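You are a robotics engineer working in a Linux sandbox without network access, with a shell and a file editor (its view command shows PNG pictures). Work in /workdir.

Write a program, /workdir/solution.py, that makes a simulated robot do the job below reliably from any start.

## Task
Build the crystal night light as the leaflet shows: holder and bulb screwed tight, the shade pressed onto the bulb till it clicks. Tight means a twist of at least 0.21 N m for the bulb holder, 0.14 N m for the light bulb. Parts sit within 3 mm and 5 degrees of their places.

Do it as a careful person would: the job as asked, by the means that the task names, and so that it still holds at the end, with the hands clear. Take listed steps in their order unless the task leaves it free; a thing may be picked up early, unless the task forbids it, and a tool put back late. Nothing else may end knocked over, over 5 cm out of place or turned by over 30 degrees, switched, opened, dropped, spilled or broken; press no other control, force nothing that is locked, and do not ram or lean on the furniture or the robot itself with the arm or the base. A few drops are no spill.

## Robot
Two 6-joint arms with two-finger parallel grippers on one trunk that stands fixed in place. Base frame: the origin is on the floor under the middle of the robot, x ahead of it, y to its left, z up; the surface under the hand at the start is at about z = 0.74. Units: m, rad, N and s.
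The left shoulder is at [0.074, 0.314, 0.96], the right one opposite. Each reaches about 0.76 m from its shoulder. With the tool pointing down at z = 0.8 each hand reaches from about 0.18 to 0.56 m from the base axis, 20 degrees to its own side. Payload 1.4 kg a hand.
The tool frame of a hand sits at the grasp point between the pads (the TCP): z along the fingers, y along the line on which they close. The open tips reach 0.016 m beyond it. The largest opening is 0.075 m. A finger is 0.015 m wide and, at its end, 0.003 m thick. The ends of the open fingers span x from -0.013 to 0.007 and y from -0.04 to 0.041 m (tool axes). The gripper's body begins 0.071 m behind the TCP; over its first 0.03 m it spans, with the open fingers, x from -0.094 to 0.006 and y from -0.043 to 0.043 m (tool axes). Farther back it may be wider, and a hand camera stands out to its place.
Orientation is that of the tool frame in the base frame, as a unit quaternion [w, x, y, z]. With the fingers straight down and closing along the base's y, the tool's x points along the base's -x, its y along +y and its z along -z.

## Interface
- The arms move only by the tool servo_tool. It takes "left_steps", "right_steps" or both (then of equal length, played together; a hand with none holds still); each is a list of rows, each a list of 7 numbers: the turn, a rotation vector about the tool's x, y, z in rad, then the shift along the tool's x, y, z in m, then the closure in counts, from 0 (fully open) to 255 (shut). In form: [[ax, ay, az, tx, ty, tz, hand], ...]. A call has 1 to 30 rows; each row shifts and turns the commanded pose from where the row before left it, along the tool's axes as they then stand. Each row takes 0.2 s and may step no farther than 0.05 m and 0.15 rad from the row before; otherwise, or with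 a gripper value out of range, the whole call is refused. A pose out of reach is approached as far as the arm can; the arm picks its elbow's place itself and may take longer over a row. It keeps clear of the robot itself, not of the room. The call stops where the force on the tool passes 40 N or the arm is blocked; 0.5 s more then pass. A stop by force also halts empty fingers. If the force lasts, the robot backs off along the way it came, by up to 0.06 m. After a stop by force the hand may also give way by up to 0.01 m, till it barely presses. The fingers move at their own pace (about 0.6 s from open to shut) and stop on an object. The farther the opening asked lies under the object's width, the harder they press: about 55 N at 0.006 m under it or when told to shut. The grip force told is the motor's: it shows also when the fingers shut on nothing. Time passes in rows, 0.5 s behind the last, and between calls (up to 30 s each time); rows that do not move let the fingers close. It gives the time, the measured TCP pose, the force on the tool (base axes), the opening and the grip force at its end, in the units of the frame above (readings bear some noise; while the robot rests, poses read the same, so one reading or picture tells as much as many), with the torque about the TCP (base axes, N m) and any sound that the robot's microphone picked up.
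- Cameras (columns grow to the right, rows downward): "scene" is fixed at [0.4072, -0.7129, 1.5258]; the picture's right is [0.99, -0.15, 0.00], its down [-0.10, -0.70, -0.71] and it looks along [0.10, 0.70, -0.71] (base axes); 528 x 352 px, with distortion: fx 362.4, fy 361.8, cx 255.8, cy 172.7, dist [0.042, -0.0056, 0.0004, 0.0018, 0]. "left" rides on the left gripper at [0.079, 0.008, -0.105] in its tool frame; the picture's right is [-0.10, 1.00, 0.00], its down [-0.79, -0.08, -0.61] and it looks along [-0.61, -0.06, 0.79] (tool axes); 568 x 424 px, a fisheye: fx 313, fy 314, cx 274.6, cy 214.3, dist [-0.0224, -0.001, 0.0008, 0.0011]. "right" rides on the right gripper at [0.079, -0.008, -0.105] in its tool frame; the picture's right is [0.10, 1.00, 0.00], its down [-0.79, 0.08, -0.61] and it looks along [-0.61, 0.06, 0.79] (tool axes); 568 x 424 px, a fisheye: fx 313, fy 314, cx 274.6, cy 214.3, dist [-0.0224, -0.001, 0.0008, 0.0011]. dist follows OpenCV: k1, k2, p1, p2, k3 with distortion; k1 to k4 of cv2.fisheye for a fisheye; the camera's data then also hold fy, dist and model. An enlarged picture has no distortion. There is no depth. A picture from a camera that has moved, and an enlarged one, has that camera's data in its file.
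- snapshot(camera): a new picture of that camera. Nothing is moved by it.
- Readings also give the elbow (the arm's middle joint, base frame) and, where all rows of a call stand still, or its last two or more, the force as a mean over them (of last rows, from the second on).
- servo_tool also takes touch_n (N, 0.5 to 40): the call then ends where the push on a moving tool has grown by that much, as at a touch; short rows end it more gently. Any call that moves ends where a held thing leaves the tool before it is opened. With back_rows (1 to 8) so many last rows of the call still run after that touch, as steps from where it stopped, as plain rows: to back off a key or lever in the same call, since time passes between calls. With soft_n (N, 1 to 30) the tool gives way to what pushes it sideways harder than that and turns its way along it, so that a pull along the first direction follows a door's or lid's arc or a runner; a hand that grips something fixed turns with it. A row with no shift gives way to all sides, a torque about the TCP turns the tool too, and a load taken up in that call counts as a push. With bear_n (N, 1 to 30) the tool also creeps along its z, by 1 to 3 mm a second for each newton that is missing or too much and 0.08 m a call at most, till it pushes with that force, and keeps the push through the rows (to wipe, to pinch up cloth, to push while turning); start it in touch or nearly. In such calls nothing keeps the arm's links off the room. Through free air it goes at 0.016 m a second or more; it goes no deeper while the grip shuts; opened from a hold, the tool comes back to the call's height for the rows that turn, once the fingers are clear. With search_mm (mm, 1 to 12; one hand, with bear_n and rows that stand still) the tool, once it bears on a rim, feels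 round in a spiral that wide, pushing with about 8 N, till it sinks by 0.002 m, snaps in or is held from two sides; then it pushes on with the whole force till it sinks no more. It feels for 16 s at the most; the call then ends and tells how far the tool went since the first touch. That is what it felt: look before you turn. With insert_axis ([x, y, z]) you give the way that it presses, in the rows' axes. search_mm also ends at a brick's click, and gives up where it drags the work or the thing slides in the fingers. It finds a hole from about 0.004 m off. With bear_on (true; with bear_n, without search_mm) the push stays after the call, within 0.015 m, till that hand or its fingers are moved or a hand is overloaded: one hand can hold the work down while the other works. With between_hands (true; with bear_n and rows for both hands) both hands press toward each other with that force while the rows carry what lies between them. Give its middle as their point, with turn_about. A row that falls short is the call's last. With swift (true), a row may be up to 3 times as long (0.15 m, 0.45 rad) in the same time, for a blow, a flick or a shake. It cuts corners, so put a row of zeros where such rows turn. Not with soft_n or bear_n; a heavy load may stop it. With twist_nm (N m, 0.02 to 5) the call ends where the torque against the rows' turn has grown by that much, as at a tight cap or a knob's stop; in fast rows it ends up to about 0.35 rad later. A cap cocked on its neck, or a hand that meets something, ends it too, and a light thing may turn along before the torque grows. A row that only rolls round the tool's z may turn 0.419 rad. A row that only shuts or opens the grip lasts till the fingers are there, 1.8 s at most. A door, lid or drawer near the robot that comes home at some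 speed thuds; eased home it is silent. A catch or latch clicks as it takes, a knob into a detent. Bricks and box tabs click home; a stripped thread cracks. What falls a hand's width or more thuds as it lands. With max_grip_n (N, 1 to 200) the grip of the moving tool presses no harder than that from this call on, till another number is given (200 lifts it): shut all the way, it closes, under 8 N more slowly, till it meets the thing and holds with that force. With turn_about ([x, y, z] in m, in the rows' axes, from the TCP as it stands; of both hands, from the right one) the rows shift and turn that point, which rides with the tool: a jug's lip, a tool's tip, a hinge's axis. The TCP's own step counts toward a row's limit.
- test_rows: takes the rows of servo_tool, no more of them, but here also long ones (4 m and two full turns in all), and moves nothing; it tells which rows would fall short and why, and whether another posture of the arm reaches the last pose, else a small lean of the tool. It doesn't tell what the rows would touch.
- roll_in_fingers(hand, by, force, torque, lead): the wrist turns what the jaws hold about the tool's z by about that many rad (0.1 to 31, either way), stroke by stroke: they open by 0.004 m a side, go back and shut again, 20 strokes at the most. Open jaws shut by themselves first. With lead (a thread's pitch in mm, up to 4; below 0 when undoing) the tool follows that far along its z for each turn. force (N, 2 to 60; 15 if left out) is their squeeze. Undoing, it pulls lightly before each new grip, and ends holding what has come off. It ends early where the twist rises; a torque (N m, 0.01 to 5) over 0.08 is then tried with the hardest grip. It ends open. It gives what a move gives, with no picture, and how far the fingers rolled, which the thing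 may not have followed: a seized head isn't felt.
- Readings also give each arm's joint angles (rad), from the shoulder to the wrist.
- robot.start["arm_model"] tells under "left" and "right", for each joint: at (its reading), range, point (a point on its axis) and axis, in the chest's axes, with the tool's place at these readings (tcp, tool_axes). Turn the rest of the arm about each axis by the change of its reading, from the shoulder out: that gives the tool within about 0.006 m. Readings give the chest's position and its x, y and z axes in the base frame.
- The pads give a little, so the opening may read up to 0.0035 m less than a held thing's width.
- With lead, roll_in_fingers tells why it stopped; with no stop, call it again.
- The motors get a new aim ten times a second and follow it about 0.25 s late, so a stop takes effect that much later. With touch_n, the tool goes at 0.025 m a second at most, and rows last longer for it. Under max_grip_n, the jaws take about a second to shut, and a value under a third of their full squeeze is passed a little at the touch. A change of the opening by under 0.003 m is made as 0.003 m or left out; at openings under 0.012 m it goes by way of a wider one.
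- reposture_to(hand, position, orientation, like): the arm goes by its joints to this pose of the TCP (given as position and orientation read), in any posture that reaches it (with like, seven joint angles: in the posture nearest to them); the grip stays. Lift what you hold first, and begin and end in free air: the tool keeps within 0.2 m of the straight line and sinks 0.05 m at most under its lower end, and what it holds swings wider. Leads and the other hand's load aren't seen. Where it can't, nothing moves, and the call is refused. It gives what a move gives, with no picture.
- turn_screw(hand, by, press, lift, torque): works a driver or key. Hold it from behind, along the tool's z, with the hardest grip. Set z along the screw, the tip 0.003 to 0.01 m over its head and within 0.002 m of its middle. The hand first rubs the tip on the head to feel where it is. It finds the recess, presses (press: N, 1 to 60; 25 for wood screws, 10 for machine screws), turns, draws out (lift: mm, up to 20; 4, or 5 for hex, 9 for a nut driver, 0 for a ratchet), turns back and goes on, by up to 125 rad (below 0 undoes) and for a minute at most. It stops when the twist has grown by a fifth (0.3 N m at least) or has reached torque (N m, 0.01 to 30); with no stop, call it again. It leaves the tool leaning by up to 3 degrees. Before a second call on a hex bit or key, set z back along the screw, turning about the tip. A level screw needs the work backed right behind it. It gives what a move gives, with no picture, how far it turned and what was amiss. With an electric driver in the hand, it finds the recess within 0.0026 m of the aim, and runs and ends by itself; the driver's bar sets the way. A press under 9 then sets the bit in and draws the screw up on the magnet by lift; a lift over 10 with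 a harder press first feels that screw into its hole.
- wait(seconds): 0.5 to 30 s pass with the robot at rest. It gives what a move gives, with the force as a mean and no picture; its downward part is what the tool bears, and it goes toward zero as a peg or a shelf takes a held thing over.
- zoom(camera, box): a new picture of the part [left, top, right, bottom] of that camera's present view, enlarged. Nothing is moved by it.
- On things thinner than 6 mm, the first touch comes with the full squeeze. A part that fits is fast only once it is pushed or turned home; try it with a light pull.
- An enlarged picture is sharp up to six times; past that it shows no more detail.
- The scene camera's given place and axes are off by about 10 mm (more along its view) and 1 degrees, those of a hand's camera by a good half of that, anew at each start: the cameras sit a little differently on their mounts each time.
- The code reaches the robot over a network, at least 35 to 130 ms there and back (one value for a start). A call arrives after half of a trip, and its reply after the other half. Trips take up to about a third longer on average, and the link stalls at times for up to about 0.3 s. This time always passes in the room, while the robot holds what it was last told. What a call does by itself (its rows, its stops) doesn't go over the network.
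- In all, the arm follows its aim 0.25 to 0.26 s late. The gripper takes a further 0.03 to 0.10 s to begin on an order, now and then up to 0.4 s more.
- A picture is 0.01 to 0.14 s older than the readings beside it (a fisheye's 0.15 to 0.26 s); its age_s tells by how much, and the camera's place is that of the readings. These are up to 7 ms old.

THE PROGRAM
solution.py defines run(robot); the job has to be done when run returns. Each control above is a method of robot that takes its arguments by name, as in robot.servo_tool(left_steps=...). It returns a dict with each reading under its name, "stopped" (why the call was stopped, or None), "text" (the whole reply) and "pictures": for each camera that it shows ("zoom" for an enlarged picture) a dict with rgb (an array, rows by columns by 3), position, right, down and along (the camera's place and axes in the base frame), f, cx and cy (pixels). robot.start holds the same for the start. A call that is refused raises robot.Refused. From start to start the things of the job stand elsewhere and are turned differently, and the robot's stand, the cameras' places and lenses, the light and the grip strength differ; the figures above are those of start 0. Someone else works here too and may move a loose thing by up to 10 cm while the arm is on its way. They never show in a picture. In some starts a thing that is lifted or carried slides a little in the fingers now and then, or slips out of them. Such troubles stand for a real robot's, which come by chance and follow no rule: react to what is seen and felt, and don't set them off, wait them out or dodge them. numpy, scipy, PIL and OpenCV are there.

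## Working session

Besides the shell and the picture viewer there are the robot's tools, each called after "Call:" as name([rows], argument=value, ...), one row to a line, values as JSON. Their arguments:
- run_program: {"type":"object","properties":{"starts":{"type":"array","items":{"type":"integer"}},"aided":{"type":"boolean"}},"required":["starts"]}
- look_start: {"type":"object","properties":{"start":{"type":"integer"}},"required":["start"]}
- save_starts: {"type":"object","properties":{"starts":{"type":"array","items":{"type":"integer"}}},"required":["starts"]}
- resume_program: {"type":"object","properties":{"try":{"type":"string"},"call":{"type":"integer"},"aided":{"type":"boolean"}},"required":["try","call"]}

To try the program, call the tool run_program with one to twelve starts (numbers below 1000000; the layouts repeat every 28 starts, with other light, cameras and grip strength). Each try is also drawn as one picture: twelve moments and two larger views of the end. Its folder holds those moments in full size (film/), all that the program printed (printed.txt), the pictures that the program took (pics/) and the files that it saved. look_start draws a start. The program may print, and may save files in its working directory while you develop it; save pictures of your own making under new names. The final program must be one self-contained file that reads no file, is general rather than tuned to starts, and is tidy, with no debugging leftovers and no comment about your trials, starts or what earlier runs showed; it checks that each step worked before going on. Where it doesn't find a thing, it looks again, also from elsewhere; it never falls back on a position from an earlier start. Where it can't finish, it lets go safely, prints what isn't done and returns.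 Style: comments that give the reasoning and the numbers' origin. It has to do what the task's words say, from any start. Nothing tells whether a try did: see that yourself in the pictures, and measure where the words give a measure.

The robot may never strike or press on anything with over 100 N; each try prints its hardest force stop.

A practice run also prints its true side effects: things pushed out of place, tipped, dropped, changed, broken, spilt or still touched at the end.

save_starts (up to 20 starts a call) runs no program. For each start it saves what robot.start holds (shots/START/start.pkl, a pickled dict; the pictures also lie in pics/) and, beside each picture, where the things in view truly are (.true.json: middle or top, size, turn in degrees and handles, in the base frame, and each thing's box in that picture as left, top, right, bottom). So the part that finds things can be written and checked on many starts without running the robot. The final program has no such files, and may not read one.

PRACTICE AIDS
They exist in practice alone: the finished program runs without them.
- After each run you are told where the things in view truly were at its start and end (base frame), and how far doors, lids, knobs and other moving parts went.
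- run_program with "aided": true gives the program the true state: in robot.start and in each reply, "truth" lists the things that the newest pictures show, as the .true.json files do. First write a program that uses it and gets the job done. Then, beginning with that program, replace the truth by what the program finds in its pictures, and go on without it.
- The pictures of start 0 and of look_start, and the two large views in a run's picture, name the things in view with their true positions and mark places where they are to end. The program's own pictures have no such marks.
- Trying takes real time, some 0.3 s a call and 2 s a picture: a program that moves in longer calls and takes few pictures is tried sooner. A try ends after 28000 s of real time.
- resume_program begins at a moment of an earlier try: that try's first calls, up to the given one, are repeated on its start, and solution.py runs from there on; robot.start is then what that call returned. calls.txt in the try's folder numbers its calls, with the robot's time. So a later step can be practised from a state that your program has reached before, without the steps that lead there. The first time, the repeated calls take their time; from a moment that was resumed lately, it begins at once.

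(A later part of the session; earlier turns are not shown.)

View /workdir/v/a.png

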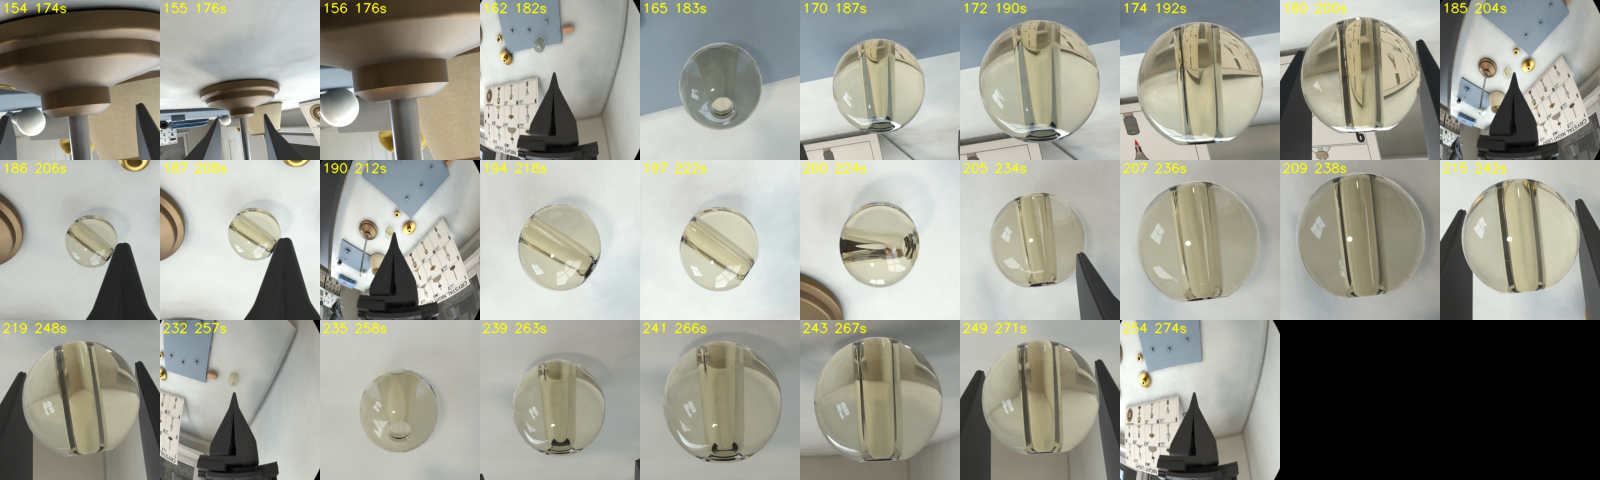

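```bash
cd /workdir && cat sheet2.py; cat src/ga_map.py
```

```text
# sheet of a tidy run's own pictures: sheet2.py RUN t0 t1 [size] [cols] [every]
import sys,glob,cv2,numpy as np,os
run,t0,t1=sys.argv[1],float(sys.argv[2]),float(sys.argv[3]);S=int(sys.argv[4]) if len(sys.argv)>4 else 160;cols=int(sys.argv[5]) if len(sys.argv)>5 else 10;ev=int(sys.argv[6]) if len(sys.argv)>6 else 1
T={int(l.split()[0]):float(l.split()[1]) for l in open('runs/%s/calls.txt'%run) if l[0].isdigit()}
ims=[]
for f in sorted(glob.glob('runs/%s/pics/*.png'%run),key=lambda f:int(os.path.basename(f).split('_')[0])):
    n=int(os.path.basename(f).split('_')[0])
    if n in T and t0<=T[n]<=t1:
        im=cv2.resize(cv2.imread(f),(S,S),interpolation=cv2.INTER_AREA);cv2.putText(im,'%d %.0fs'%(n,T[n]),(2,12),0,.42,(0,255,255),1,cv2.LINE_AA);ims.append(im)
ims=ims[::ev];print(len(ims))
while len(ims)%cols: ims.append(0*ims[0])
cv2.imwrite('v/a.png',np.vstack([np.hstack(ims[i:i+cols]) for i in range(0,len(ims),cols)]))
# ----------------------------------------------------------------------------------------------
# The table seen from above: where each part may be, the boards and the table's edge
# ----------------------------------------------------------------------------------------------
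CELL = 0.002
GRID = np.stack(np.meshgrid(np.arange(0.15, 0.8, CELL), np.arange(-0.68, 0.68, CELL), [0.0], indexing="ij"), -1)[:, :, 0]


class Looks:
    """How a part shows from above: its radius there and its middle's usual height (m); its colour against the
    table's, as the logarithms of brightness, red over blue and excess of green; how far each of these may be off
    (twice what different light makes of them); the mix of them in which it stands out, and by how much at least;
    and the tilts (degrees) at which it can rest, on the level or over a board's edge."""

    def __init__(self, size, height, colour, bounds, mix, contrast, tilts):
        self.size, self.height, self.colour, self.bounds = size, height, np.array(colour), np.array(bounds)
        self.mix, self.contrast, self.tilts = np.array(mix, np.float32), contrast, tilts


WARM, DARK, BRIGHT = (0, 1, 3), (-1, 0, 0), (1, 1, 0)
LOOKS = {  # large things first, since a small one's likeness can be found in them
    SHADE: Looks(0.062, 0.055, (-1.0, 0.41, 0.08), (0.7, 0.25, 0.07), WARM, 0.2, (0, 6, 104)),
    FOOT: Looks(0.052, 0.0, (-1.0, 0.54, 0.04), (0.6, 0.25, 0.04), WARM, 0.25, (0,)),
    DISH: Looks(0.034, 0.018, (-1.0, 1.05, 0.26), (0.9, 0.7, 0.18), WARM, 0.5, (0, 18, 150)),
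    BULB: Looks(0.022, 0.022, (0.15, 0.05, -0.01), (0.3, 0.17, 0.03), BRIGHT, 0.08, (70,)),
    HOLDER: Looks(0.02, 0.021, (-1.55, 0.03, 0.0), (0.7, 0.28, 0.035), DARK, 0.35, (0, 90, 180)),
    COLLAR: Looks(0.017, 0.012, (-1.1, 0.56, 0.04), (0.7, 0.22, 0.04), WARM, 0.3, (0, 22, 90, 180)),
    SLEEVE: Looks(0.017, 0.022, (-0.8, 0.46, -0.02), (0.8, 0.24, 0.03), WARM, 0.15, (0, 90)),
    BEAD: Looks(0.012, 0.012, (-0.9, 0.85, 0.22), (0.8, 0.45, 0.12), WARM, 0.5, (0, 40, 90)),
    LARGE_BALL: Looks(0.023, 0.026, (-0.45, 0.11, 0.045), (0.6, 0.22, 0.03), WARM, 0.07, (0,)),
    SMALL_BALL: Looks(0.019, 0.022, (-0.45, 0.11, 0.045), (0.6, 0.22, 0.03), WARM, 0.07, (0,)),
}
# The boards' pegs and socket block, which hold nothing: (ahead, left, width, height) from the middle, mm.
STUDS = {"left": [(-75, 70, 9, 10), (-75, -70, 9, 10), (-51, 0, 9, 10), (54, 70, 9, 10), (54, -70, 9, 10), (69, 0, 9, 10)],
         "right": [(-75, 61, 31, 14), (-75, -51, 9, 10)]}
BOARD_HALF = (0.13, 0.12, BOARD / 2)


def top_view(view, height):
    """The picture's colours laid on the level plane at that height; NaN where it isn't seen."""
    points = GRID + height * UP
    u = view.project(points)
    seen = view.usable(u) & ~view.covered(points) & (unit(view.eye - points)[..., 2] > 0.42)
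    seen = cv2.erode(seen.astype(np.uint8), np.ones((7, 7))) > 0
    picture = cv2.remap(cv2.GaussianBlur(view.rgb, (0, 0), 0.8), u.astype(np.float32), None, cv2.INTER_LINEAR)
    r, g, b = cv2.split(np.log(picture + 4))
    colours = np.dstack([(r + g + b) / 3, r - b, g - (r + b) / 2])
    # The bare table is the brightest wide surface.
    middle = colours[seen & (np.abs(GRID[..., 0] - 0.42) < 0.2) & (np.abs(GRID[..., 1]) < 0.55)]
    colours -= np.median(middle[middle[:, 0] > np.quantile(middle[:, 0], 0.7)], 0)
    return np.where(seen[..., None], colours, np.nan)


def blanked(top, view, height, things):
    """A top view with those things painted over in the table's colour."""
    mask = np.zeros(view.free.shape, np.uint8)
    for thing in things:
        cv2.fillConvexPoly(mask, cv2.convexHull(np.round(view.project(thing.hull())).astype(np.int32)), 1)
    pixels = view.project(GRID + height * UP).astype(np.float32)
    hidden = cv2.remap(cv2.dilate(mask, np.ones((3, 3))), pixels, None, cv2.INTER_NEAREST)
    return top * (hidden == 0)[..., None]


def smoothed(image, width):
    """Local mean that leaves out NaN; NaN where too little is known."""
    known = np.isfinite(image).astype(np.float32)
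    weight = cv2.GaussianBlur(known, (0, 0), width / CELL)
    return np.where(weight > 0.7, cv2.GaussianBlur(np.nan_to_num(image), (0, 0), width / CELL) / (weight + 1e-6), np.nan)


def blobs(shape, top):
    """Places where something of a part's size and colour stands out from all round it, best first."""
    looks = LOOKS[shape]
    signal = top @ looks.mix
    inside, width = np.nan_to_num(smoothed(signal, 0.5 * looks.size), nan=-9), int(looks.size / CELL) * 2 + 1
    inside[GRID[..., 0] < 0.18] = -9  # the robot's own beam reaches 0.171 m ahead
    found = []
    for i, k in np.argwhere((inside == cv2.dilate(inside, np.ones((width, width)))) & (inside > -9)):
        near = np.s_[max(i - width, 0):i + width, max(k - width, 0):k + width]
        out = np.linalg.norm(GRID[near] - GRID[i, k], axis=2) / looks.size + 0 * signal[near]
        disc, ring = out < 0.9, (out > 1.3) & (out < 1.7)
        if ring.sum() > 20:
            # The part may fill only half the disc, and a neighbour a quarter of the ring.
            colour = np.median(top[near][disc & (signal[near] >= np.median(signal[near][disc]))], 0)
            off = np.abs(colour - looks.colour) / looks.bounds
            if off.max() < 1 and colour @ looks.mix - np.quantile(signal[near][ring], 0.75) > looks.contrast:
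                found.append((norm(off), GRID[i, k] + (TABLE + looks.height) * UP))
    return [place for _, place in sorted(found, key=lambda f: f[0])]


def merged(tops):
    """The median of several top views."""
    count = np.isfinite(tops).sum(0, keepdims=True)
    return np.take_along_axis(np.sort(tops, 0), count // 2 * (count > 1), 0)[0]


def find_board(top, side):
    """The board on that side: the rectangle that is most clearly darker and bluer just inside its rim."""
    blue = np.nan_to_num(np.clip(-top[..., 1] - 0.4 * top[..., 0], 0.08, 0.26) - 0.17)
    mine = (np.abs(GRID[..., 1] * MIRROR[side][1] - 0.28) < 0.2) & (np.abs(GRID[..., 0] - 0.44) < 0.18)
    patch = np.stack(np.meshgrid(*[np.arange(-100, 101) * CELL] * 2, [0.0], indexing="ij"), -1)[:, :, 0]

    def best(yaw):
        out = Box([0, 0, 0], BOARD_HALF, turn(UP * yaw)).outside(patch)
        stamp = (np.clip(-out / CELL, -1, 1) * np.exp(-(out / 0.02) ** 2)).astype(np.float32)
        score = cv2.filter2D(blue, -1, stamp, borderType=cv2.BORDER_CONSTANT) * mine
        return score.max(), score.argmax(), yaw

    rough = max(best(yaw) for yaw in np.arange(-44, 45, 4) * DEG)[2]
    _, cell, yaw = max(best(rough + more) for more in np.arange(-3, 3.1, 0.5) * DEG)
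    return Box(GRID.reshape(-1, 3)[cell] + (TABLE + BOARD / 2) * UP, BOARD_HALF, turn(UP * yaw))


def front_edge(top):
    """How far ahead the table begins; before it lies the floor, which is dark and brown."""
    light = (top[..., 0] - top[..., 1])[:, np.abs(GRID[0, :, 1]) < 0.5]
    floor = (light < -0.75).sum(1) >= (light > -0.75).sum(1)
    return GRID[np.argmin(floor), 0, 0]


def find_leaflet(views):
    """The leaflet, as a box with a centimetre to spare.  It is an A3 sheet that leans back by 28 degrees,
    ruled into four by three panels, with a big circle in the last."""
    lean = turn([0, 28 * DEG, 0])
    _, side, slope = lean.T
    lines = [(y * side + z * slope, side) for y in np.linspace(-0.19, 0.19, 8) for z in (0.003, 0.094, 0.182, 0.268)]
    lines += [(y * side + z * slope, slope) for y in np.linspace(-0.206, 0.206, 5) for z in np.linspace(0.03, 0.25, 6)]
    for c, s in ((np.cos(a), np.sin(a)) for a in np.arange(12) * 30 * DEG):
        lines.append(((0.035 * c - 0.152) * side + (0.035 * s + 0.046) * slope, c * slope - s * side))
    lines = np.array(lines)
    places = np.stack(np.meshgrid(np.arange(0.5, 0.82, 0.008), np.arange(-0.3, 0.3, 0.008), [TABLE]), -1).reshape(-1, 1, 3)

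    def best(yaw):
        points, ways = np.moveaxis(lines @ turn(UP * yaw).T, 1, 0)
        score = sum(view.agreement(places + points, ways, 2, 2.0) for view in views)
        return score.max(), score.argmax(), yaw

    _, n, yaw = max(best(yaw) for yaw in np.arange(-27, 28, 3) * DEG)
    axes = turn(UP * yaw) @ lean
    return Box(places[n, 0] + axes @ [0.04, 0, 0.149], [0.05, 0.22, 0.159], axes)


# ----------------------------------------------------------------------------------------------
# Finding things
# ----------------------------------------------------------------------------------------------
# Places to look from, for the left hand: x, y, z of the TCP, heading and lean (degrees).  They are
# over the rod's tip, cover the table's half, and turn each joint both ways for the calibration.
LOOKOUTS = [(0.26, 0.3, 0.99, 0, 0), (0.42, 0.3, 0.98, 0, 5), (0.38, 0.25, 0.98, 70, 0), (0.36, 0.38, 0.98, -80, 0),
            (0.32, 0.15, 1.0, -45, 12), (0.3, 0.42, 0.98, 25, 5), (0.46, 0.2, 0.99, -10, 20)]
OWN = {"left": [FOOT] + STACK, "right": [FOOT, HOLDER, BULB, SHADE]}  # what lies in front of each arm
# More places for a thing that has got away: far ahead, far out, close to the robot and in the middle.
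OUTPOSTS = [(0.5, 0.4, 0.98, 15, 20), (0.32, 0.47, 0.98, 55, 25), (0.24, 0.12, 1.0, -70, 5), (0.42, 0.05, 1.01, -35, 25)]
# Leans and headings aside (degrees) for a close look from above and from the side.
FROM_ABOVE = [(10, 0), (5, -70), (5, 70), (25, 0), (25, -50), (25, 50), (40, 0), (45, -70), (45, 70), (45, -35), (45, 35),
              (55, 0)]
FROM_THE_SIDE = [(50, 0), (50, -40), (50, 40), (60, 0)]


class Finder(Eyes):
    def __init__(self, robot):
        super().__init__(robot)
        self.views = {}  # each arm's pictures from its lookouts

    def knows(self, shape):
        return shape in self.room.things and self.room.things[shape].score > 0

    def identify(self, view, shape, centre, doubt, step):
        """The best fit of a part near that place, whichever way it rests."""
        if shape is FOOT:  # it carries along what is on its rod
            view.screens = [Thing(s, centre + HEIGHTS[s] * UP, UP) for s in self.lamp[1:]]
        return self.match(view, shape, centre, tilted(LOOKS[shape].tilts, step), doubt, 0.05 if shape is FOOT else 0.2)

    def study(self, view, shape, centre, doubt, step):
        """The same in an enlarged picture, where a part can also be told when it rests askew on something."""
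        fit = self.identify(view, shape, centre, doubt, step)
        if 0.3 < fit.score < 0.68 and shape is not FOOT and shape not in BALLS:
            axes = [swing(UP, end) @ axis for end in (fit.axis, -fit.axis) for axis in tilted((8, 16, 24), 8)]
            askew = self.match(view, shape, fit.centre, axes, 0.008)
            if askew.score > 0.68:  # with so many poses to choose from, likenesses fit with up to 0.65
                return askew
        return fit

    def in_the_open(self, point, eye, things):
        """Whether a point is neither in nor behind one of those things, the leaflet with its drawings or a wall."""
        sight = np.linspace(point, eye, 80)
        return all(t.distance(sight).min() > 0 for t in things + self.room.walls)

    def confirm(self, arm, rough, least, doubt):
        """Enlarges what may be a part.  If it fits with more than that score, and its size in the picture puts
        it within doubt (m) of the table, the part is taken to be there; gives that fit, or None."""
        shape, things = rough.shape, self.room.things
        view = arm.zoom(rough.centre, 1.3 * shape.size + 0.006)
        fit = self.study(view, shape, rough.centre, 0.005 + 0.15 * shape.size, 15)
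        thing = Thing(shape, fit.centre, UP if shape is FOOT else fit.axis, fit.score)
        thing.mark = Mark(*self.room.rest_height(thing))
        self.show(view, [fit], "new", fit.centre * 1000, angle(fit.axis, UP) / DEG, (fit.centre[2] - thing.mark.height) * 1000, rough.score, least)
        if fit.score < least or abs(fit.centre[2] - thing.mark.height) > doubt:
            return None
        if shape in things:
            arm.cal.forget(things[shape].mark)
        things[shape] = thing
        arm.cal.note(view, fit, thing.mark)
        if shape is FOOT:
            self.shift_lamp(fit.centre)
        return fit

    def scan(self, arm, shapes, doubt):
        """Takes a picture and looks in it for those parts in turn, each within doubt (m) of its place if it has one."""
        if arm.closure != 255:
            arm.grip(0)  # shut fingers hide less
        view, height = arm.snapshot(), TABLE + 0.02
        top = top_view(view, height)
        taken = [t for s, t in self.placed().items() if s not in shapes and not (s in self.lamp and FOOT in shapes)]
        for shape in shapes:
            known = self.room.things[shape] if self.knows(shape) else None
            wide, shown, near, others = 0.008 + 0.45 * shape.size, 0.4 if shape is FOOT and self.lamp[1:] else 0.7, [], []
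            for place in blobs(shape, blanked(top, view, height, taken)):
                if norm(place - view.eye) < 0.55 and self.in_the_open(place + 0.015 * UP, view.eye, taken):
                    (near if known and norm(flat(known.centre - place)) < doubt + shape.radius / 2 else others).append(place)
            fits = [self.match(view, shape, place, [known.axis], wide) for place in near]
            best = max((f for f in fits if f.score > 0.5 and f.shown > shown), key=lambda f: f.score, default=None)
            if best:
                arm.cal.note(view, best, known.mark)
                sight = best.centre - view.eye
                known.centre = view.eye + sight * (known.centre[2] - view.eye[2]) / sight[2]
            fits = [self.identify(view, shape, place, wide, 30) for place in others[:5] if not best or known.score < 0.68]
            for rough in sorted((f for f in fits if f.score > 0.42 and f.shown > shown), key=lambda f: -f.score)[:2]:
                # Likenesses fit with up to 0.57, the parts themselves with 0.6 to 0.9.  One elsewhere has to
                # fit better than the first, unless that is gone and may have been moved there.
                moved = known and not best and norm(known.centre - rough.centre) < 0.13
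                least = 0.6 if moved else known.score + 0.03 if known else 0.48 if shape is FOOT else 0.56
                fit = self.confirm(arm, rough, least, doubt)
                if fit:
                    known, best = self.room.things[shape], fit
            view.screens = []
            if best:
                taken.append(Thing(shape, best.centre, best.axis))
        self.show(view, [Fit(t.shape, t.centre, t.axis) for t in taken], "scan", quiet=True)
        return view

    def comb(self, arm, shape, point):
        """Looks for a part's outline all round a point, since its colour doesn't stand out on or against another."""
        others = [t for s, t in self.placed().items() if not (s in self.lamp and shape is FOOT)]
        for x, y in sorted(product((-1, 0, 1), repeat=2), key=np.linalg.norm):
            place = np.r_[point[:2] + 0.08 * np.array([x, y]), TABLE + LOOKS[shape].height]
            if arm.sees(place, 0.45) and not self.knows(shape):
                view = arm.zoom(place, shape.size + 0.045)
                view.screens = [t for t in others if norm(flat(t.centre - place)) < 0.2]
                rough = self.identify(view, shape, place, 0.045, 25)
                self.show(view, [rough], "comb", rough.centre * 1000)
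                if rough.score > 0.5 and rough.shown > 0.5 and self.in_the_open(rough.centre + 0.003 * UP, view.eye, others):
                    self.confirm(arm, rough, 0.6, 0.03)

    def visit(self, arm, p, rot):
        """Takes the hand to a pose to look from, if it can go there with room to spare."""
        q = arm.cal.joints(p, rot)
        if joint_room(q) < 0.04 or arm.clearance(q) < 0.025:
            return False
        try:
            arm.travel(q, rest=2)
        except NoWay:
            return False
        return True

    def lookouts(self, arm, places, point=None):
        """Takes the hand to each of those lookouts in turn; given a point, to those that face it first."""
        mirror = MIRROR[arm.side]
        poses = [(np.array(place[:3]) * mirror, attitude(place[3] * DEG * mirror[1], place[4] * DEG)) for place in places]
        if point is not None:
            poses.sort(key=lambda pose: angle(pose[1].T @ (point - pose[0]) - arm.cal.eye, CLEAR_SIGHT))
        return (pose for pose in poses if self.visit(arm, *pose))

    def close_looks(self, arm, thing, ways):
        """Takes the camera near to a thing, in each of those ways in turn."""
        for lean, aside in ways:
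            rot = attitude(arm.heading(thing.centre) + aside * DEG, lean * DEG)
            if self.visit(arm, thing.centre - rot @ (arm.cal.eye + (0.16 + 2 * thing.shape.size) * CLEAR_SIGHT), rot):
                yield lean, aside

    def calibrate(self, arm):
        places = arm.cal.solve()
        for thing in self.room.things.values():
            thing.centre = places.get(thing.mark, thing.centre)

    def survey(self, arm):
        """Calibrates the arm and maps its half of the table."""
        views = []
        for _ in self.lookouts(arm, LOOKOUTS):
            if not arm.cal.tips:
                arm.grip(WIDEST)
                self.find_fingertips(arm)
                self.calibrate(arm)
            # Errors of 6 degrees misplace a thing by 5 cm at first.
            views.append(self.scan(arm, [s for s in LOOKS if s in OWN[arm.side]], 0.05 if len(views) < 3 else 0.025))
            self.calibrate(arm)
        if not arm.cal.tips or len(arm.cal.sightings) < 6:
            raise Trouble("the %s camera has seen too little to guide its hand" % arm.side)
        for view in views:
            (view.eye, view.axes), view.tool = arm.cal.camera(view.q), arm.cal.tool(view.q)
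        top = merged([top_view(view, TABLE + BOARD / 2) for view in views])
        self.room.add_board(find_board(top, arm.side), STUDS[arm.side])
        self.room.front = max(self.room.front, front_edge(top))
        for shape in self.room.things.keys() & OWN[arm.side]:
            thing = self.room.things[shape]
            thing.mark.height, thing.mark.doubt = self.room.rest_height(thing)
        self.calibrate(arm)
        self.views[arm.side] = views

    def map_table(self):
        """Surveys both halves of the table, and notes what the hands must keep off."""
        for arm in (self.right, self.left):
            if arm.side not in self.views:
                if self.views:
                    arm.other.park()
                self.survey(arm)
        leaflet = find_leaflet(self.views["right"] + self.views["left"])
        self.say("leaflet", leaflet.centre * 1000, np.arctan2(*leaflet.axes[1::-1, 0]) / DEG)
        # The table stands against a wall on the left, which leaves room for the board and the parts round it.
        wall = max(0.58, self.room.boards[1].centre[1] + 0.27)
        self.room.walls += [leaflet, Box([0.4, wall + 0.1, 1], [1, 0.1, 1])]
        for thing in self.room.things.values():
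            if leaflet.distance(thing.centre) < -0.005:  # one of its drawings
                thing.score = 0

    def owner(self, shape):
        return self.left if shape in OWN["left"] else self.right

    def neighbours(self, point):
        """The parts that lie loose round a point, the large ones first."""
        held = [arm.held.thing.shape for arm in (self.left, self.right) if arm.held]
        return [s for s in LOOKS if self.knows(s) and s not in held and (s not in self.lamp or not self.lamp[1:])
                and norm(flat(self.room.things[s].centre - point)) < 0.25]

    def locate(self, shape):
        """Searches the table for a thing whose place isn't known, beginning where it was last."""
        owner, last = self.owner(shape), self.room.things.get(shape)
        point = last and np.r_[last.centre[:2], TABLE]
        self.say("LOCATE", shape.name)
        for arm in (owner, owner.other):
            arm.other.park()
            for n, _ in enumerate(self.lookouts(arm, LOOKOUTS + OUTPOSTS, point)):
                # A part that has fallen may have pushed others aside.
                self.scan(arm, (self.neighbours(point) if last and shape is not FOOT else []) + [shape], 0.025)
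                if last and n in (1, 2, 3):
                    self.comb(arm, shape, point)
                if self.knows(shape):
                    self.truth(shape)
                    return
        raise Trouble("the %s can't be found" % shape.name)

    def look_round(self, arm, centre):
        """Checks from above that the loose things round a point have stayed put."""
        arm.other.park()
        if next(self.lookouts(arm, LOOKOUTS, centre), None):
            self.scan(arm, self.neighbours(centre), 0.025)

    def sightings(self, arm, thing):
        """Looks at a part from near, from up to seven sides; gives each picture with the part's fit in it."""
        seen = 0
        for _ in self.close_looks(arm, thing, FROM_ABOVE):
            view = self.close_up(arm, thing.shape, thing.centre, 0.016)
            fit = self.study(view, thing.shape, thing.centre, 0.016, 5)
            self.show(view, [fit], "inspect", (fit.centre - thing.centre) * 1000, angle(fit.axis, UP) / DEG, angle(fit.axis, thing.axis) / DEG)
            if fit.score > 0.5:
                thing.centre, seen = fit.centre, seen + 1
                yield view, fit
            if not seen:
                raise Lost(thing.shape)
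            if seen == 7:
                return

    def inspect_ball(self, arm, ball):
        """Looks at a ball till one direction for its bore beats all that are 20 degrees or more from it."""
        axes, total = np.array(tilted(np.arange(0, 91, 2), 2)), 0
        for view, fit in self.sightings(arm, ball):
            total = total + bore_scores(view, fit, axes)
            ball.axis = axes[total.argmax()]
            self.say("  margin", total.max() - total[np.abs(axes @ ball.axis) < np.cos(20 * DEG)].max(), angle(ball.axis, UP) / DEG)
            if total.max() - total[np.abs(axes @ ball.axis) < np.cos(20 * DEG)].max() > 0.15:
                break
        if angle(ball.axis, UP) < 9 * DEG:  # so near to upright it would sink onto its flat
            ball.axis = UP

    def inspect(self, arm, thing):
        """Looks at a part till it is plain which way its axis points, and which end is which."""
        shape, looks = thing.shape, []

        def margin(axis):
            """By how much the fits with that axis beat the others, over all looks."""
            total = 0
            for fits in looks:
                along = np.array([f.axis @ axis for f in fits])
                same = (np.abs(along) if GRIPS[shape].either_end else along) > np.cos(20 * DEG)
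                scores = np.array([f.score for f in fits])
                total += max(scores[same], default=scores.min()) - max(scores[~same], default=0.45)
            return total

        for view, fit in self.sightings(arm, thing):
            looks.append([fit, self.match(view, shape, fit.centre, [-fit.axis], 0.004)])
            thing.axis = max(chain(*looks), key=lambda f: margin(f.axis) + 0.01 * f.score).axis
            self.say("  margin", margin(thing.axis), [round(f.score, 2) for f in looks[-1]], angle(thing.axis, UP) / DEG)
            if margin(thing.axis) > 0.08 and (thing.axis[2] > -0.5 or len(looks) > 2):  # upside down is unlikely
                break
        if GRIPS[shape].either_end and thing.axis[2] < 0:
            thing.axis = -thing.axis
        if angle(thing.axis, UP) < 4 * DEG:  # as near as it can be told, it stands flat
            thing.axis = UP
```

```bash
cd /workdir && ls runs/059_start429/film; awk 'NR>1' runs/059_start429/calls.txt | sed -n 175,300p | tr '\n' ';' | cut -c1-3500; python3 - <<'E'
import cv2,numpy as np,glob,os
fs=[f for f in sorted(glob.glob('runs/059_start429/pics/*.png'),key=lambda f:int(os.path.basename(f).split('_')[0])) if 'zoom' not in f]
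print([os.path.basename(f) for f in fs][-22:])
E
```

```text
00_0s.png
01_20s.png
02_39s.png
03_57s.png
04_86s.png
05_103s.png
06_124s.png
07_147s.png
08_174s.png
09_206s.png
10_246s.png
11_277s.png
176 194.8 s test_rows;177 198.6 s servo_tool;178 198.6 s test_rows;179 198.7 s zoom;180 200.3 s servo_tool;181 200.3 s zoom;182 201.9 s servo_tool;183 201.9 s zoom;184 203.2 s servo_tool;185 204.3 s servo_tool;186 206.5 s servo_tool;187 208.0 s servo_tool;188 208.1 s zoom;189 208.8 s test_rows;190 212.1 s servo_tool;191 214.3 s servo_tool;192 214.3 s zoom;193 216.2 s servo_tool;194 217.5 s servo_tool;195 218.7 s servo_tool;196 220.0 s servo_tool;197 221.5 s servo_tool;198 222.4 s servo_tool;199 224.2 s servo_tool;200 224.2 s test_rows;201 227.2 s servo_tool;202 232.1 s servo_tool;203 232.2 s snapshot;204 232.5 s test_rows;205 234.4 s servo_tool;206 234.5 s zoom;207 235.6 s test_rows;208 237.9 s servo_tool;209 238.0 s test_rows;210 238.0 s zoom;211 239.4 s servo_tool;212 239.4 s zoom;213 241.0 s servo_tool;214 241.1 s zoom;215 242.3 s servo_tool;216 243.5 s servo_tool;217 246.2 s servo_tool;218 247.8 s servo_tool;219 247.8 s zoom;220 248.5 s test_rows;221 250.7 s servo_tool;222 250.8 s test_rows;223 253.3 s servo_tool;224 253.4 s snapshot;225 253.6 s test_rows;226 256.3 s servo_tool;227 256.4 s snapshot;228 256.6 s zoom;229 256.8 s zoom;230 256.9 s zoom;231 257.1 s zoom;232 257.3 s zoom;233 257.6 s zoom;234 257.8 s zoom;235 258.0 s zoom;236 258.2 s test_rows;237 263.0 s servo_tool;238 263.0 s snapshot;239 263.3 s zoom;240 263.5 s test_rows;241 266.4 s servo_tool;242 266.5 s snapshot;243 267.1 s test_rows;244 268.2 s servo_tool;245 268.3 s snapshot;246 269.0 s test_rows;247 270.1 s servo_tool;248 270.2 s snapshot;249 270.8 s test_rows;250 271.9 s servo_tool;251 272.0 s snapshot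;252 272.6 s test_rows;253 273.8 s servo_tool;254 273.8 s snapshot;255 274.5 s test_rows;256 277.0 s servo_tool;
['035_right.png', '041_right.png', '052_left.png', '061_left.png', '066_left.png', '070_left.png', '074_left.png', '078_left.png', '081_left.png', '110_left.png', '162_left.png', '185_left.png', '190_left.png', '232_left.png', '254_left.png', '257_left.png', '269_left.png', '273_left.png', '276_left.png', '279_left.png', '282_left.png', '285_left.png']
```

View /workdir/runs/059_start429/film.png

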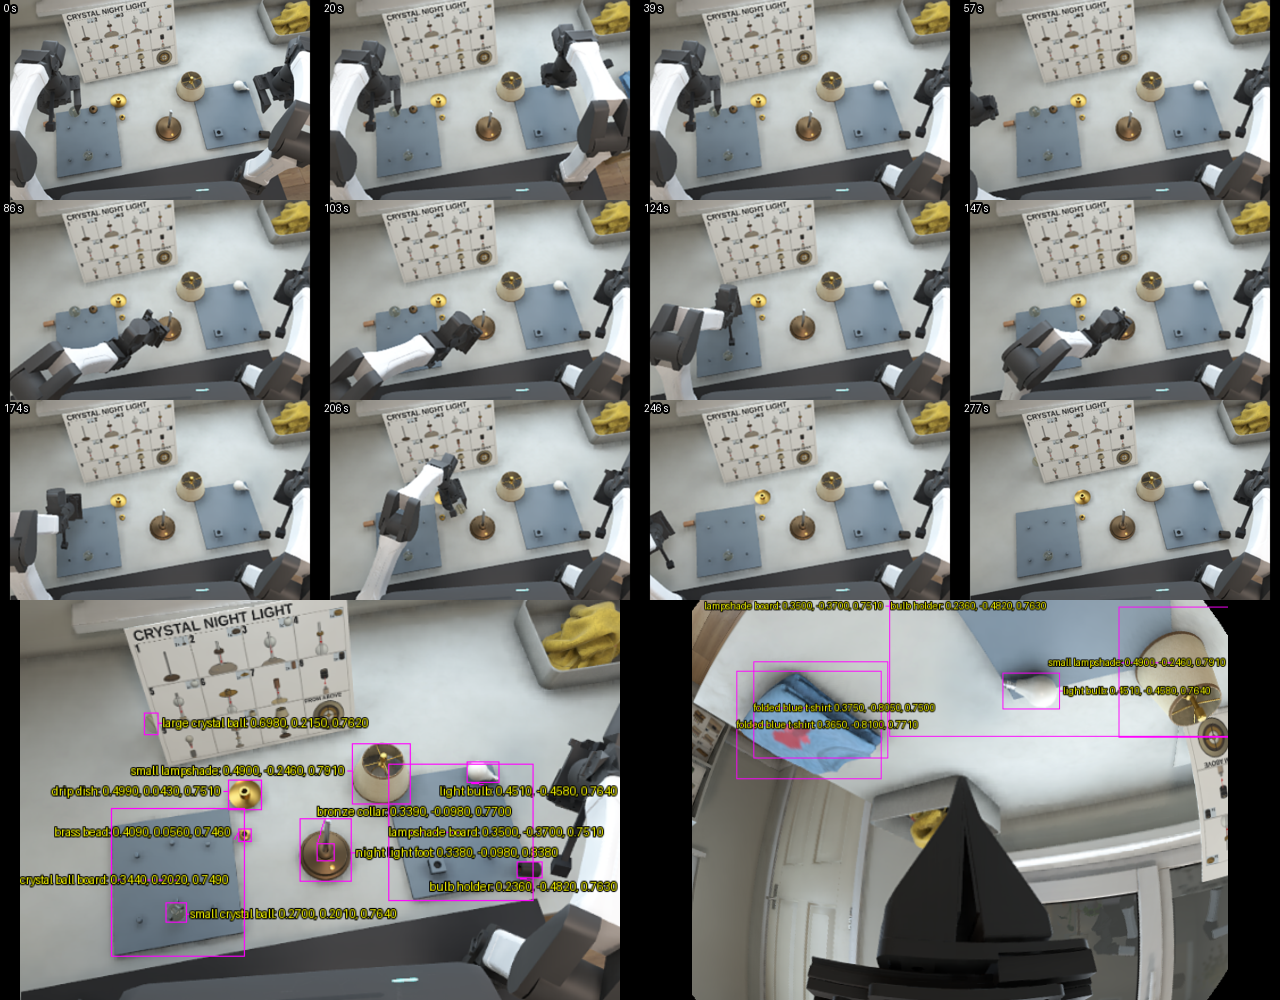

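```bash
cd /workdir && python3 - <<'E'
import cv2,numpy as np,glob,os
fs=[f for f in sorted(glob.glob('runs/059_start429/pics/*.png'),key=lambda f:int(os.path.basename(f).split('_')[0])) if int(os.path.basename(f).split('_')[0])>=232]
ims=[]
for f in fs:
    im=cv2.resize(cv2.imread(f),(320,240),interpolation=cv2.INTER_AREA);cv2.putText(im,os.path.basename(f),(2,12),0,.42,(0,255,255),1,cv2.LINE_AA);ims.append(im)
print(len(ims))
while len(ims)%5: ims.append(0*ims[0])
cv2.imwrite('v/a.png',np.vstack([np.hstack(ims[i:i+5]) for i in range(0,len(ims),5)]))
E
cat src/f_arm.py | sed -n 1,411p
```

```text
23
# ----------------------------------------------------------------------------------------------
# An arm with its gripper and camera
# ----------------------------------------------------------------------------------------------
class Trouble(Exception):
    """A step did not work; the caller may try again another way."""


class NoWay(Trouble):
    """The hand can't get to a pose."""


class Lost(Trouble):
    """A thing is not where it was believed to be."""

    def __init__(self, shape):
        super().__init__("the %s is not where it was" % shape.name)
        self.shape = shape


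class Grip:
    """How a part is taken: where on its axis (m), how wide it is there, how hard (N), at which leans
    of the fingers against its axis it can go on the lamp, and its tilt when it lies (degrees)."""

    def __init__(self, place, width, force, leans, either_end=False, lying=0):
        self.place, self.width, self.force, self.either_end = place, width, force, either_end
        self.leans, self.lying = np.array(leans) * DEG, lying * DEG
        self.opening = min(WIDEST, width + 0.014)


WIDEST = 0.075
CLEAR_SIGHT = leaning(17 * DEG, np.pi)  # the middle of the camera's view past its fingers (tool axes)
GRIPS = {
    COLLAR: Grip(0.0, 0.034, 14, (20, 70)),
    LARGE_BALL: Grip(0.0, 0.046, 14, (20, 80), True),
    BEAD: Grip(0.001, 0.024, 12, (20, 80), True),
    SMALL_BALL: Grip(0.0, 0.037, 12, (20, 90), True),
    DISH: Grip(0.004, 0.022, 14, (35, 65)),  # held more steeply, it would hide the rod from the camera
    SLEEVE: Grip(0.004, 0.022, 12, (20, 110), True, lying=90),
    HOLDER: Grip(0.003, 0.030, 15, (25, 100), lying=90),
    BULB: Grip(0.0142, 0.0418, 12, (25, 100), lying=72),
    SHADE: Grip(0.040, 0.0145, 30, (30, 70)),
}


class Hold:
    """A thing in the fingers, with its centre and axis in tool axes."""

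    def __init__(self, thing, centre, axis):
        self.thing, self.centre, self.axis = thing, centre, axis

    def end(self):
        """The middle of the thing's lower end."""
        return self.centre + self.thing.shape.bottom * self.axis


def lean_of(axis):
    """Angle between a part's axis (tool axes) and the fingers, positive away from the camera."""
    return np.arctan2(-axis[..., 0], -axis[..., 2])


def hold_at(thing, lean, place, seat):
    """The hold at that lean in which the point at that place on the thing's axis lies at seat (tool axes)."""
    axis = attitude(0, lean).T @ UP
    return Hold(thing, seat - place * axis, axis)


def pivoted(hold, by):
    return Hold(hold.thing, hold.centre, turn([0, by, 0]) @ hold.axis)


def upright(hold, centre, yaw):
    """Tool pose with that heading that holds the part upright at centre."""
    rot = attitude(yaw, lean_of(hold.axis))
    rot = swing(rot @ hold.axis, UP) @ rot
    return centre - rot @ hold.centre, rot


def closure_for(opening):
    return int(np.clip(round(255 * (1 - opening / WIDEST)), 0, 255))


class Arm:
    def __init__(self, robot, side, room):
        self.robot, self.side, self.room = robot, side, room
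        self.q, self.heard = np.delete(robot.start[side + "_joint angles"], 2), ""
        self.read(robot.start)
        self.command = self.q.copy()
        self.closure, self.held, self.other = 0, None, None
        picture = robot.start["pictures"][side]
        p, rot, _ = forward(self.q, side)
        axes = nearest_rotation(np.c_[picture["right"], picture["down"], picture["along"]])
        self.cal = Calibration(side, rot.T @ (picture["position"] - p), rot.T @ axes)
        self.lens = View(picture)

    def read(self, reply):
        self.reply = reply
        reading = np.delete(reply[self.side + "_joint angles"], 2)  # the third reading is a dummy
        self.slack = np.clip(reading - self.q, -PLAY, PLAY)
        self.q = reading - self.slack
        self.opening = reply[self.side + "_gripper_width"]
        self.heard += str(reply.get("heard") or "")

    def pose(self):
        return self.cal.tool(self.q)

    def heading(self, point):
        """The direction from the arm's first joint to a point."""
        return float(np.arctan2(point[1] - 0.3 * MIRROR[self.side][1], point[0] - 0.06))

    def span(self, points):
        """Distance of points from the first joint's axis."""
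        return np.hypot(points[..., 0] - 0.06, points[..., 1] - 0.3 * MIRROR[self.side][1])

    def lever(self, point):
        """Level distance of a point from the shoulder joint's axis."""
        return self.span(point) - 0.02

    def reach(self, p, rot, room=0.04):
        q = self.cal.joints(p, rot)
        if np.any(joint_room(q) < room):
            raise NoWay("a pose is out of the %s arm's reach" % self.side)
        return q

    # ---- moving ----
    def rows(self, commands):
        """The servo rows that lead from each joint command to the next."""
        p, rot, _ = forward(commands, self.side)
        return [[*map(float, rotvec(rot[i].T @ rot[i + 1])), *map(float, rot[i].T @ (p[i + 1] - p[i])), self.closure]
                for i in range(len(p) - 1)]

    def allows(self, stops):
        """Whether the robot, which keeps clear of itself by its own rules, would go through those joint waypoints."""
        leads = [b + np.sign(b - a) * friction_lag(b) for a, b in zip([self.q] + stops, stops)]
        path = [np.linspace(a, b, 24 // len(stops) + 1)[1:] for a, b in zip([self.command] + leads, leads)]
        rows = self.rows([self.command, *chain(*path)])
        return "fall short" not in self.robot.test_rows(**{self.side + "_steps": rows})["text"]

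    def send(self, commands, rest=1, pause=0, may_stop=False, **options):
        """Plays joint commands as servo rows, with still rows before and after; tells whether all ran."""
        commands = [self.command] * (1 + pause) + list(commands)
        commands += commands[-1:] * rest
        rows = self.rows(commands)
        for i in range(0, len(rows), 30):  # a call takes 30 rows
            reply = self.robot.servo_tool(**{self.side + "_steps": rows[i:i + 30]}, **options)
            self.read(reply)
            self.other.read(reply)
            self.command = commands[min(i + 30, len(rows))]
            short = re.search(r"row (\d+): .*short by (\S+) m and (\S+) rad", reply["text"])
            if reply["stopped"]:  # this sets the commands of both arms to where they stand
                self.command, self.other.command = self.q.copy(), self.other.q.copy()
            elif short:  # a row out of reach is the last, and the command stays about that far before its end
                n, lag = i + int(short[1]), 2 * friction_lag(self.q)
                row = rows[n - 1]
                share = min(1, max(float(short[2]) / (norm(row[3:6]) + 0.001), float(short[3]) / (norm(row[:3]) + 0.01)))
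                self.command = self.q + np.clip(commands[n] + share * (commands[n - 1] - commands[n]) - self.q, -lag, lag)
            cut = reply["stopped"] or any("out of reach" in key for key in reply)
            self.feel_load(reply["stopped"] or "")
            if reply["stopped"] and not may_stop:
                raise Trouble("the %s arm was stopped: %s" % (self.side, reply["stopped"]))
            if cut:
                return False
        return True

    def feel_load(self, stopped):
        """Raises Lost if the thing is no longer between the fingers (whose pads give 3.5 mm)."""
        if self.held and (self.opening < GRIPS[self.held.thing.shape].width - 0.006 or "left the tool" in stopped):
            thing = self.unload()
            thing.centre[2] = TABLE + thing.shape.reach
            raise Lost(thing.shape)

    def unload(self):
        """Notes that the thing in the hand stays where it is now."""
        hold, (p, rot) = self.held, self.pose()
        hold.thing.centre, hold.thing.axis, self.held = p + rot @ hold.centre, rot @ hold.axis, None
        return hold.thing

    def held_up(self):
        """Whether the hand bears on something; in free air the upward force reads under 5 N."""
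        return self.reply[self.side + "_contact_force"][2] > 7

    def relax(self):
        """Takes the command back to where the arm stands, so that it no longer pushes."""
        self.send(list(np.linspace(self.command, self.q, 10)[1:]), may_stop=True)

    def follow(self, path, step=0.04, swing_step=0.14, rest=1, **options):
        """Takes the joints along a path.  Each command leads its joint by the friction's lag."""
        at, lead, commands = self.q, self.command - self.q, [self.command]
        for q in path:
            move, lag = q - at, friction_lag(q)
            way = np.sign(move)
            sliding = (lead * way > 0.6 * lag) & (lead * way < 1.6 * lag + 0.004) & (np.abs(move) < 0.03)
            moves = np.abs(move) > 0.0015
            lead = np.where(moves & ~sliding, way * lag, lead)
            at = np.where(moves, q, at)
            commands.append(at + lead)
        fine = np.concatenate([np.linspace(a, b, 41)[1:] for a, b in zip(commands, commands[1:])])
        fine = np.r_[[self.command], fine]
        p, rot, _ = forward(fine, self.side)
        turned = np.linalg.norm(np.diff(rot, axis=0), axis=(1, 2)) / np.sqrt(2)
        moves = np.abs(np.diff(fine, axis=0))
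        shares = np.c_[np.linalg.norm(np.diff(p, axis=0), axis=1) / step, turned / swing_step, moves / JOINT_STEP,
                       moves[:, 2] * (fine[1:, 2] < STRAIGHT_ELBOW) / STRAIGHT_ELBOW_STEP]
        rows = np.r_[0, np.cumsum(shares.max(1) + 1e-9)]
        marks = np.linspace(0, rows[-1], int(np.ceil(rows[-1])) + 1)[1:]
        return self.send(list(np.array([np.interp(marks, rows, j) for j in fine.T]).T), rest, **options)

    def straight(self, p, rot, pivot=np.zeros(3)):
        """Joint path on which the point pivot (tool axes) goes straight to its place at that pose."""
        p0, rot0 = self.pose()
        a, b, spin = p0 + rot0 @ pivot, p + rot @ pivot, rotvec(rot @ rot0.T)
        share = np.linspace(0, 1, 2 + int(max(norm(b - a) / 0.012, norm(spin) / 0.08)))[1:]
        rots = np.array([turn(s * spin) @ rot0 for s in share])
        return self.reach(a + share[:, None] * (b - a) - rots @ pivot, rots, 0.0)

    def line(self, p, rot=None, step=0.025, pivot=np.zeros(3), **options):
        return self.follow(self.straight(p, self.pose()[1] if rot is None else rot, pivot), step, **options)

    def back_off(self, shift, step=0.025):
        """Shifts the hand straight by that much, or by as much of it as is in reach."""
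        p, rot = self.pose()
        share = np.linspace(0, 1, 9)[1:, None]
        path = self.cal.joints(p + share * shift, rot)
        path = path[np.logical_and.accumulate(joint_room(path) > 0.01)]
        if len(path):
            self.follow(path, step, rest=2)

    def settle(self, p, rot, point=np.zeros(3), level=0.0008, height=0.0012, tilt=0.025, tries=8):
        """Nudges the hand till its point (tool axes) is that near its place at the pose, or is a
        millimetre over something that it has come down on.

        A joint that moves at all moves by jumps, so each nudge uses the joints that do least harm.
        """
        def miss(q):
            now, axes = self.cal.tool(q)
            return np.r_[(p + rot @ point - now - axes @ point) / [level, level, height], rotvec(rot @ axes.T) / tilt]

        def worst(e):
            return max(norm(e[:2]), abs(e[2]), norm(e[3:]))

        for _ in range(tries):
            if self.held_up() and miss(self.q)[2] < 0:
                self.relax()
                p = p + (0.001 - height * miss(self.q)[2]) * UP
            e = miss(self.q)
            if worst(e) < 1:
                break
            jac = np.array([e - miss(self.q + 1e-3 * d) for d in np.eye(6)]).T / 1e-3
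            lead, lag = self.command - self.q, friction_lag(self.q)
            options = []
            for bits in range(1, 64):
                used = (bits >> np.arange(6)) % 2
                move = np.linalg.lstsq(jac * used, e, rcond=1e-6)[0] * used
                rest = e - jac @ move
                doubt = jac * used * JUMP * np.where(move * lead > 0, 1, 1.4)
                options.append((worst(rest) > 0.6, rest @ rest + np.sum(doubt ** 2), bits, move))
            move = min(options)[3]
            way = np.sign(move)
            goal = np.where(way, self.q + move + way * np.maximum(lead * way + 0.0005, 0.8 * lag), self.command)
            if not self.send(list(np.linspace(self.command, goal, 3 + int(np.abs(move).max() / 0.03))[1:])):
                break

    def poise(self, p, rot, point, height, level):
        """Settles the hand's point that far over its place at the pose, on the arc on which it will sink."""
        q = self.reach(p, rot, 0.0)
        q[1] -= height / self.lever(p + rot @ point)
        self.settle(*self.cal.tool(q), point, level, 0.003, 0.03)

    def sink(self, p, rot, point):
        """Lowers the hand's point to its height at the pose; gives how far from its place it ends.

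        The lamp's top is level with the shoulder, so that joint alone takes the hand straight down
        there.  The others, whose jumps would throw it aside, are eased off till friction holds them.
        """
        def miss():
            now, axes = self.pose()
            return now + axes @ point - p - rot @ point

        lag = friction_lag(self.q)
        command = self.q + 0.5 * (self.command - self.q) - 0.2 * lag * self.slack / PLAY
        for _ in range(3):
            if miss()[2] < 0.002 or norm(miss()[:2]) > 0.005:
                break
            command[1] = max(self.command[1], self.q[1] + lag[1]) + miss()[2] / self.lever(p + rot @ point)
            eased = np.r_[command[0], self.command[1], command[2:]]
            self.send(list(np.linspace(eased, command, 2 + int((command[1] - eased[1]) / 0.012))))
        return miss()

    def grip(self, opening, force=None):
        """Opens to that width or, given a force (N), shuts on what lies between the fingers."""
        self.closure = 255 if force else closure_for(opening)
        self.send([], rest=1, **({"max_grip_n": force} if force else {}))

    # ---- keeping clear ----
    def spheres(self, q, opening=None, load=True):
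        """Centres and radii of the spheres that cover the hand, its load, wrist and forearm."""
        p, rot, joints = forward(q + self.cal.x[:6], self.side)
        hand = hand_spheres(self.opening if opening is None else opening)
        if self.held and load:
            hold, shape = self.held, self.held.thing.shape
            e = np.array(across(hold.axis))
            for radius, lo, hi, _ in np.array(SOLIDS[shape]) * 1e-3:
                size = min(radius, (hi - lo) / 2)
                ring = np.r_[e, -e, (e + e[::-1] * [[1], [-1]]) * 0.707, -(e + e[::-1] * [[1], [-1]]) * 0.707]
                for z in (lo + size, hi - size):
                    hand = np.r_[hand, np.c_[hold.centre + z * hold.axis + ring * (radius - size), [size] * 8]]
        centres = p[..., None, :] + np.einsum("...ij,nj->...ni", rot, hand[:, :3])
        share = np.array([0, 0.25, 0.5, 0.75])[:, None]
        links = np.concatenate([joints[..., 4:5, :], joints[..., 3:4, :] * (1 - share) + joints[..., 2:3, :] * share], -2)
        return np.concatenate([centres, links], -2) + self.cal.shift, np.r_[hand[:, 3], [0.04] * 5]

    def clearance(self, q, opening=None, skip=(), load=True):
        centres, radii = self.spheres(q, opening, load)
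        skip = list(skip) + ([self.held.thing.shape] if self.held else [])
        d = np.minimum(self.room.floor_distance(centres), self.room.distance(centres, skip))
        theirs, sizes = self.other.spheres(self.other.q)
        big = sizes > 0.012
        d = np.minimum(d, (np.linalg.norm(centres[..., None, :] - theirs[big], axis=-1) - sizes[big] - 0.015).min(-1))
        return (d - radii).min(-1)

    def route(self, goal, margin=0.03):
        """Joint waypoints to the goal that keep the margin, but for a cone round each end."""
        ends = np.array([self.q, goal])
        spare, (places, rots) = self.clearance(ends), self.cal.tool(ends)

        def shortfall(stops):
            q = np.concatenate([np.linspace(a, b, 3 + int(np.abs(b - a).max() / 0.06)) for a, b in zip(stops, stops[1:])])
            away = np.linalg.norm(self.cal.tool(q)[0][:, None] - places, axis=2)
            return float(np.max(np.minimum(margin, (spare - 0.004 + 0.15 * away).min(1)) - self.clearance(q)))

        def raised(k):
            """The end itself, and poses over it that are in reach, leaning more where they must."""
            found = [[]]
            for height in (places[k][2] + 0.05, 0.9, 1.0, 1.08):
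                for tip in (0.0, 0.3, 0.6):
                    q = self.cal.joints(np.r_[places[k][:2], height], rots[k] @ turn([0, -tip, 0]))
                    if height > places[k][2] + 0.02 and joint_room(q) > 0.05:
                        found.append([q])
                        break
            return found

        yaw = -ends[:, 0].mean() * MIRROR[self.side][1]
        ahead = np.array([0.06, 0.3 * MIRROR[self.side][1], 0]) + 0.33 * leaning(np.pi / 2, yaw)
        between = [[]] + [[self.cal.joints(ahead + z * UP, attitude(yaw, 0.7))] for z in (1.02, 1.12)]
        ways = [[self.q] + a + m + b + [goal] for a in raised(0) for b in raised(1) for m in between]
        ways.sort(key=lambda w: np.abs(np.diff(w, axis=0) * [2, 2, 2, 1, 1, 0.5]).max(1).sum() + 0.1 * len(w))

        def passable():
            """The ways that keep the margin, shortest first, and then those that keep much of it."""
            narrow = []
            for way in ways:
                short = shortfall(way)
                if short <= 0:
                    yield way
                elif short < 0.6 * margin:
                    narrow.append((short, way))
            yield from (way for _, way in sorted(narrow, key=lambda pair: pair[0]))

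        for way in islice(passable(), 6):
            if self.allows(way[1:]):
                return way[1:]
        raise NoWay("the %s arm has no clear way" % self.side)

    def travel(self, goal, step=0.04, rest=1):
        stops = self.route(goal)
        for q in stops:
            if not self.follow([q], step, rest=rest if q is stops[-1] else 0):
                raise NoWay("the %s arm fell short on its way" % self.side)
        # The command can't be read back.  A miss that friction doesn't explain means it is elsewhere.
        miss, lag = self.q - goal, friction_lag(goal)
        self.command = self.command + miss - np.clip(miss, -lag, lag)

    def park(self):
        """Moves the hand out to the side, well over the table and clear of the other arm."""
        mirror = MIRROR[self.side]
        q = self.reach(np.array([0.28, 0.46, 1.0]) * mirror, attitude(0.63 * mirror[1], 0.5))
        if np.abs(q - self.q).max() > 0.1:
            self.travel(q)

    # ---- seeing ----
    def view(self, picture):
        q = self.cal.readings(picture) - self.slack
        view = View(picture, *self.cal.camera(q))
        view.q, view.opening = q, self.opening
        view.tool = self.cal.tool(q)
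        return view

    def snapshot(self):
        return self.view(self.robot.snapshot(camera=self.side)["pictures"][self.side])

    def aim(self, points):
        """Where points lie in the camera's whole picture as the arm now stands."""
        self.lens.eye, self.lens.axes = self.cal.camera(self.q)
        return self.lens.project(points)

    def sees(self, point, within=0.35):
        """Whether a point is near and in the part of the picture that the hand leaves free."""
        p, rot = self.pose()
        sight = rot.T @ (point - p) - self.cal.eye
        return norm(sight) < within and angle(sight, CLEAR_SIGHT) < 22 * DEG

    def zoom(self, centre, radius):
        """An enlarged picture of the ball of that radius round the centre."""
        u = self.aim(centre)
        half = np.clip(radius * self.lens.scale(centre), 48, 200)  # 48 px is six times enlarged
        if np.any(np.abs(u - self.lens.size / 2) > self.lens.size / 2 + half / 2):
            raise Trouble("out of the camera's view")
        u = np.clip(u, half, self.lens.size - half)
        box = [int(x) for x in np.r_[np.round(u) - int(half), np.round(u) + int(half)]]
        return self.view(self.robot.zoom(camera=self.side, box=box)["pictures"]["zoom"])
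```

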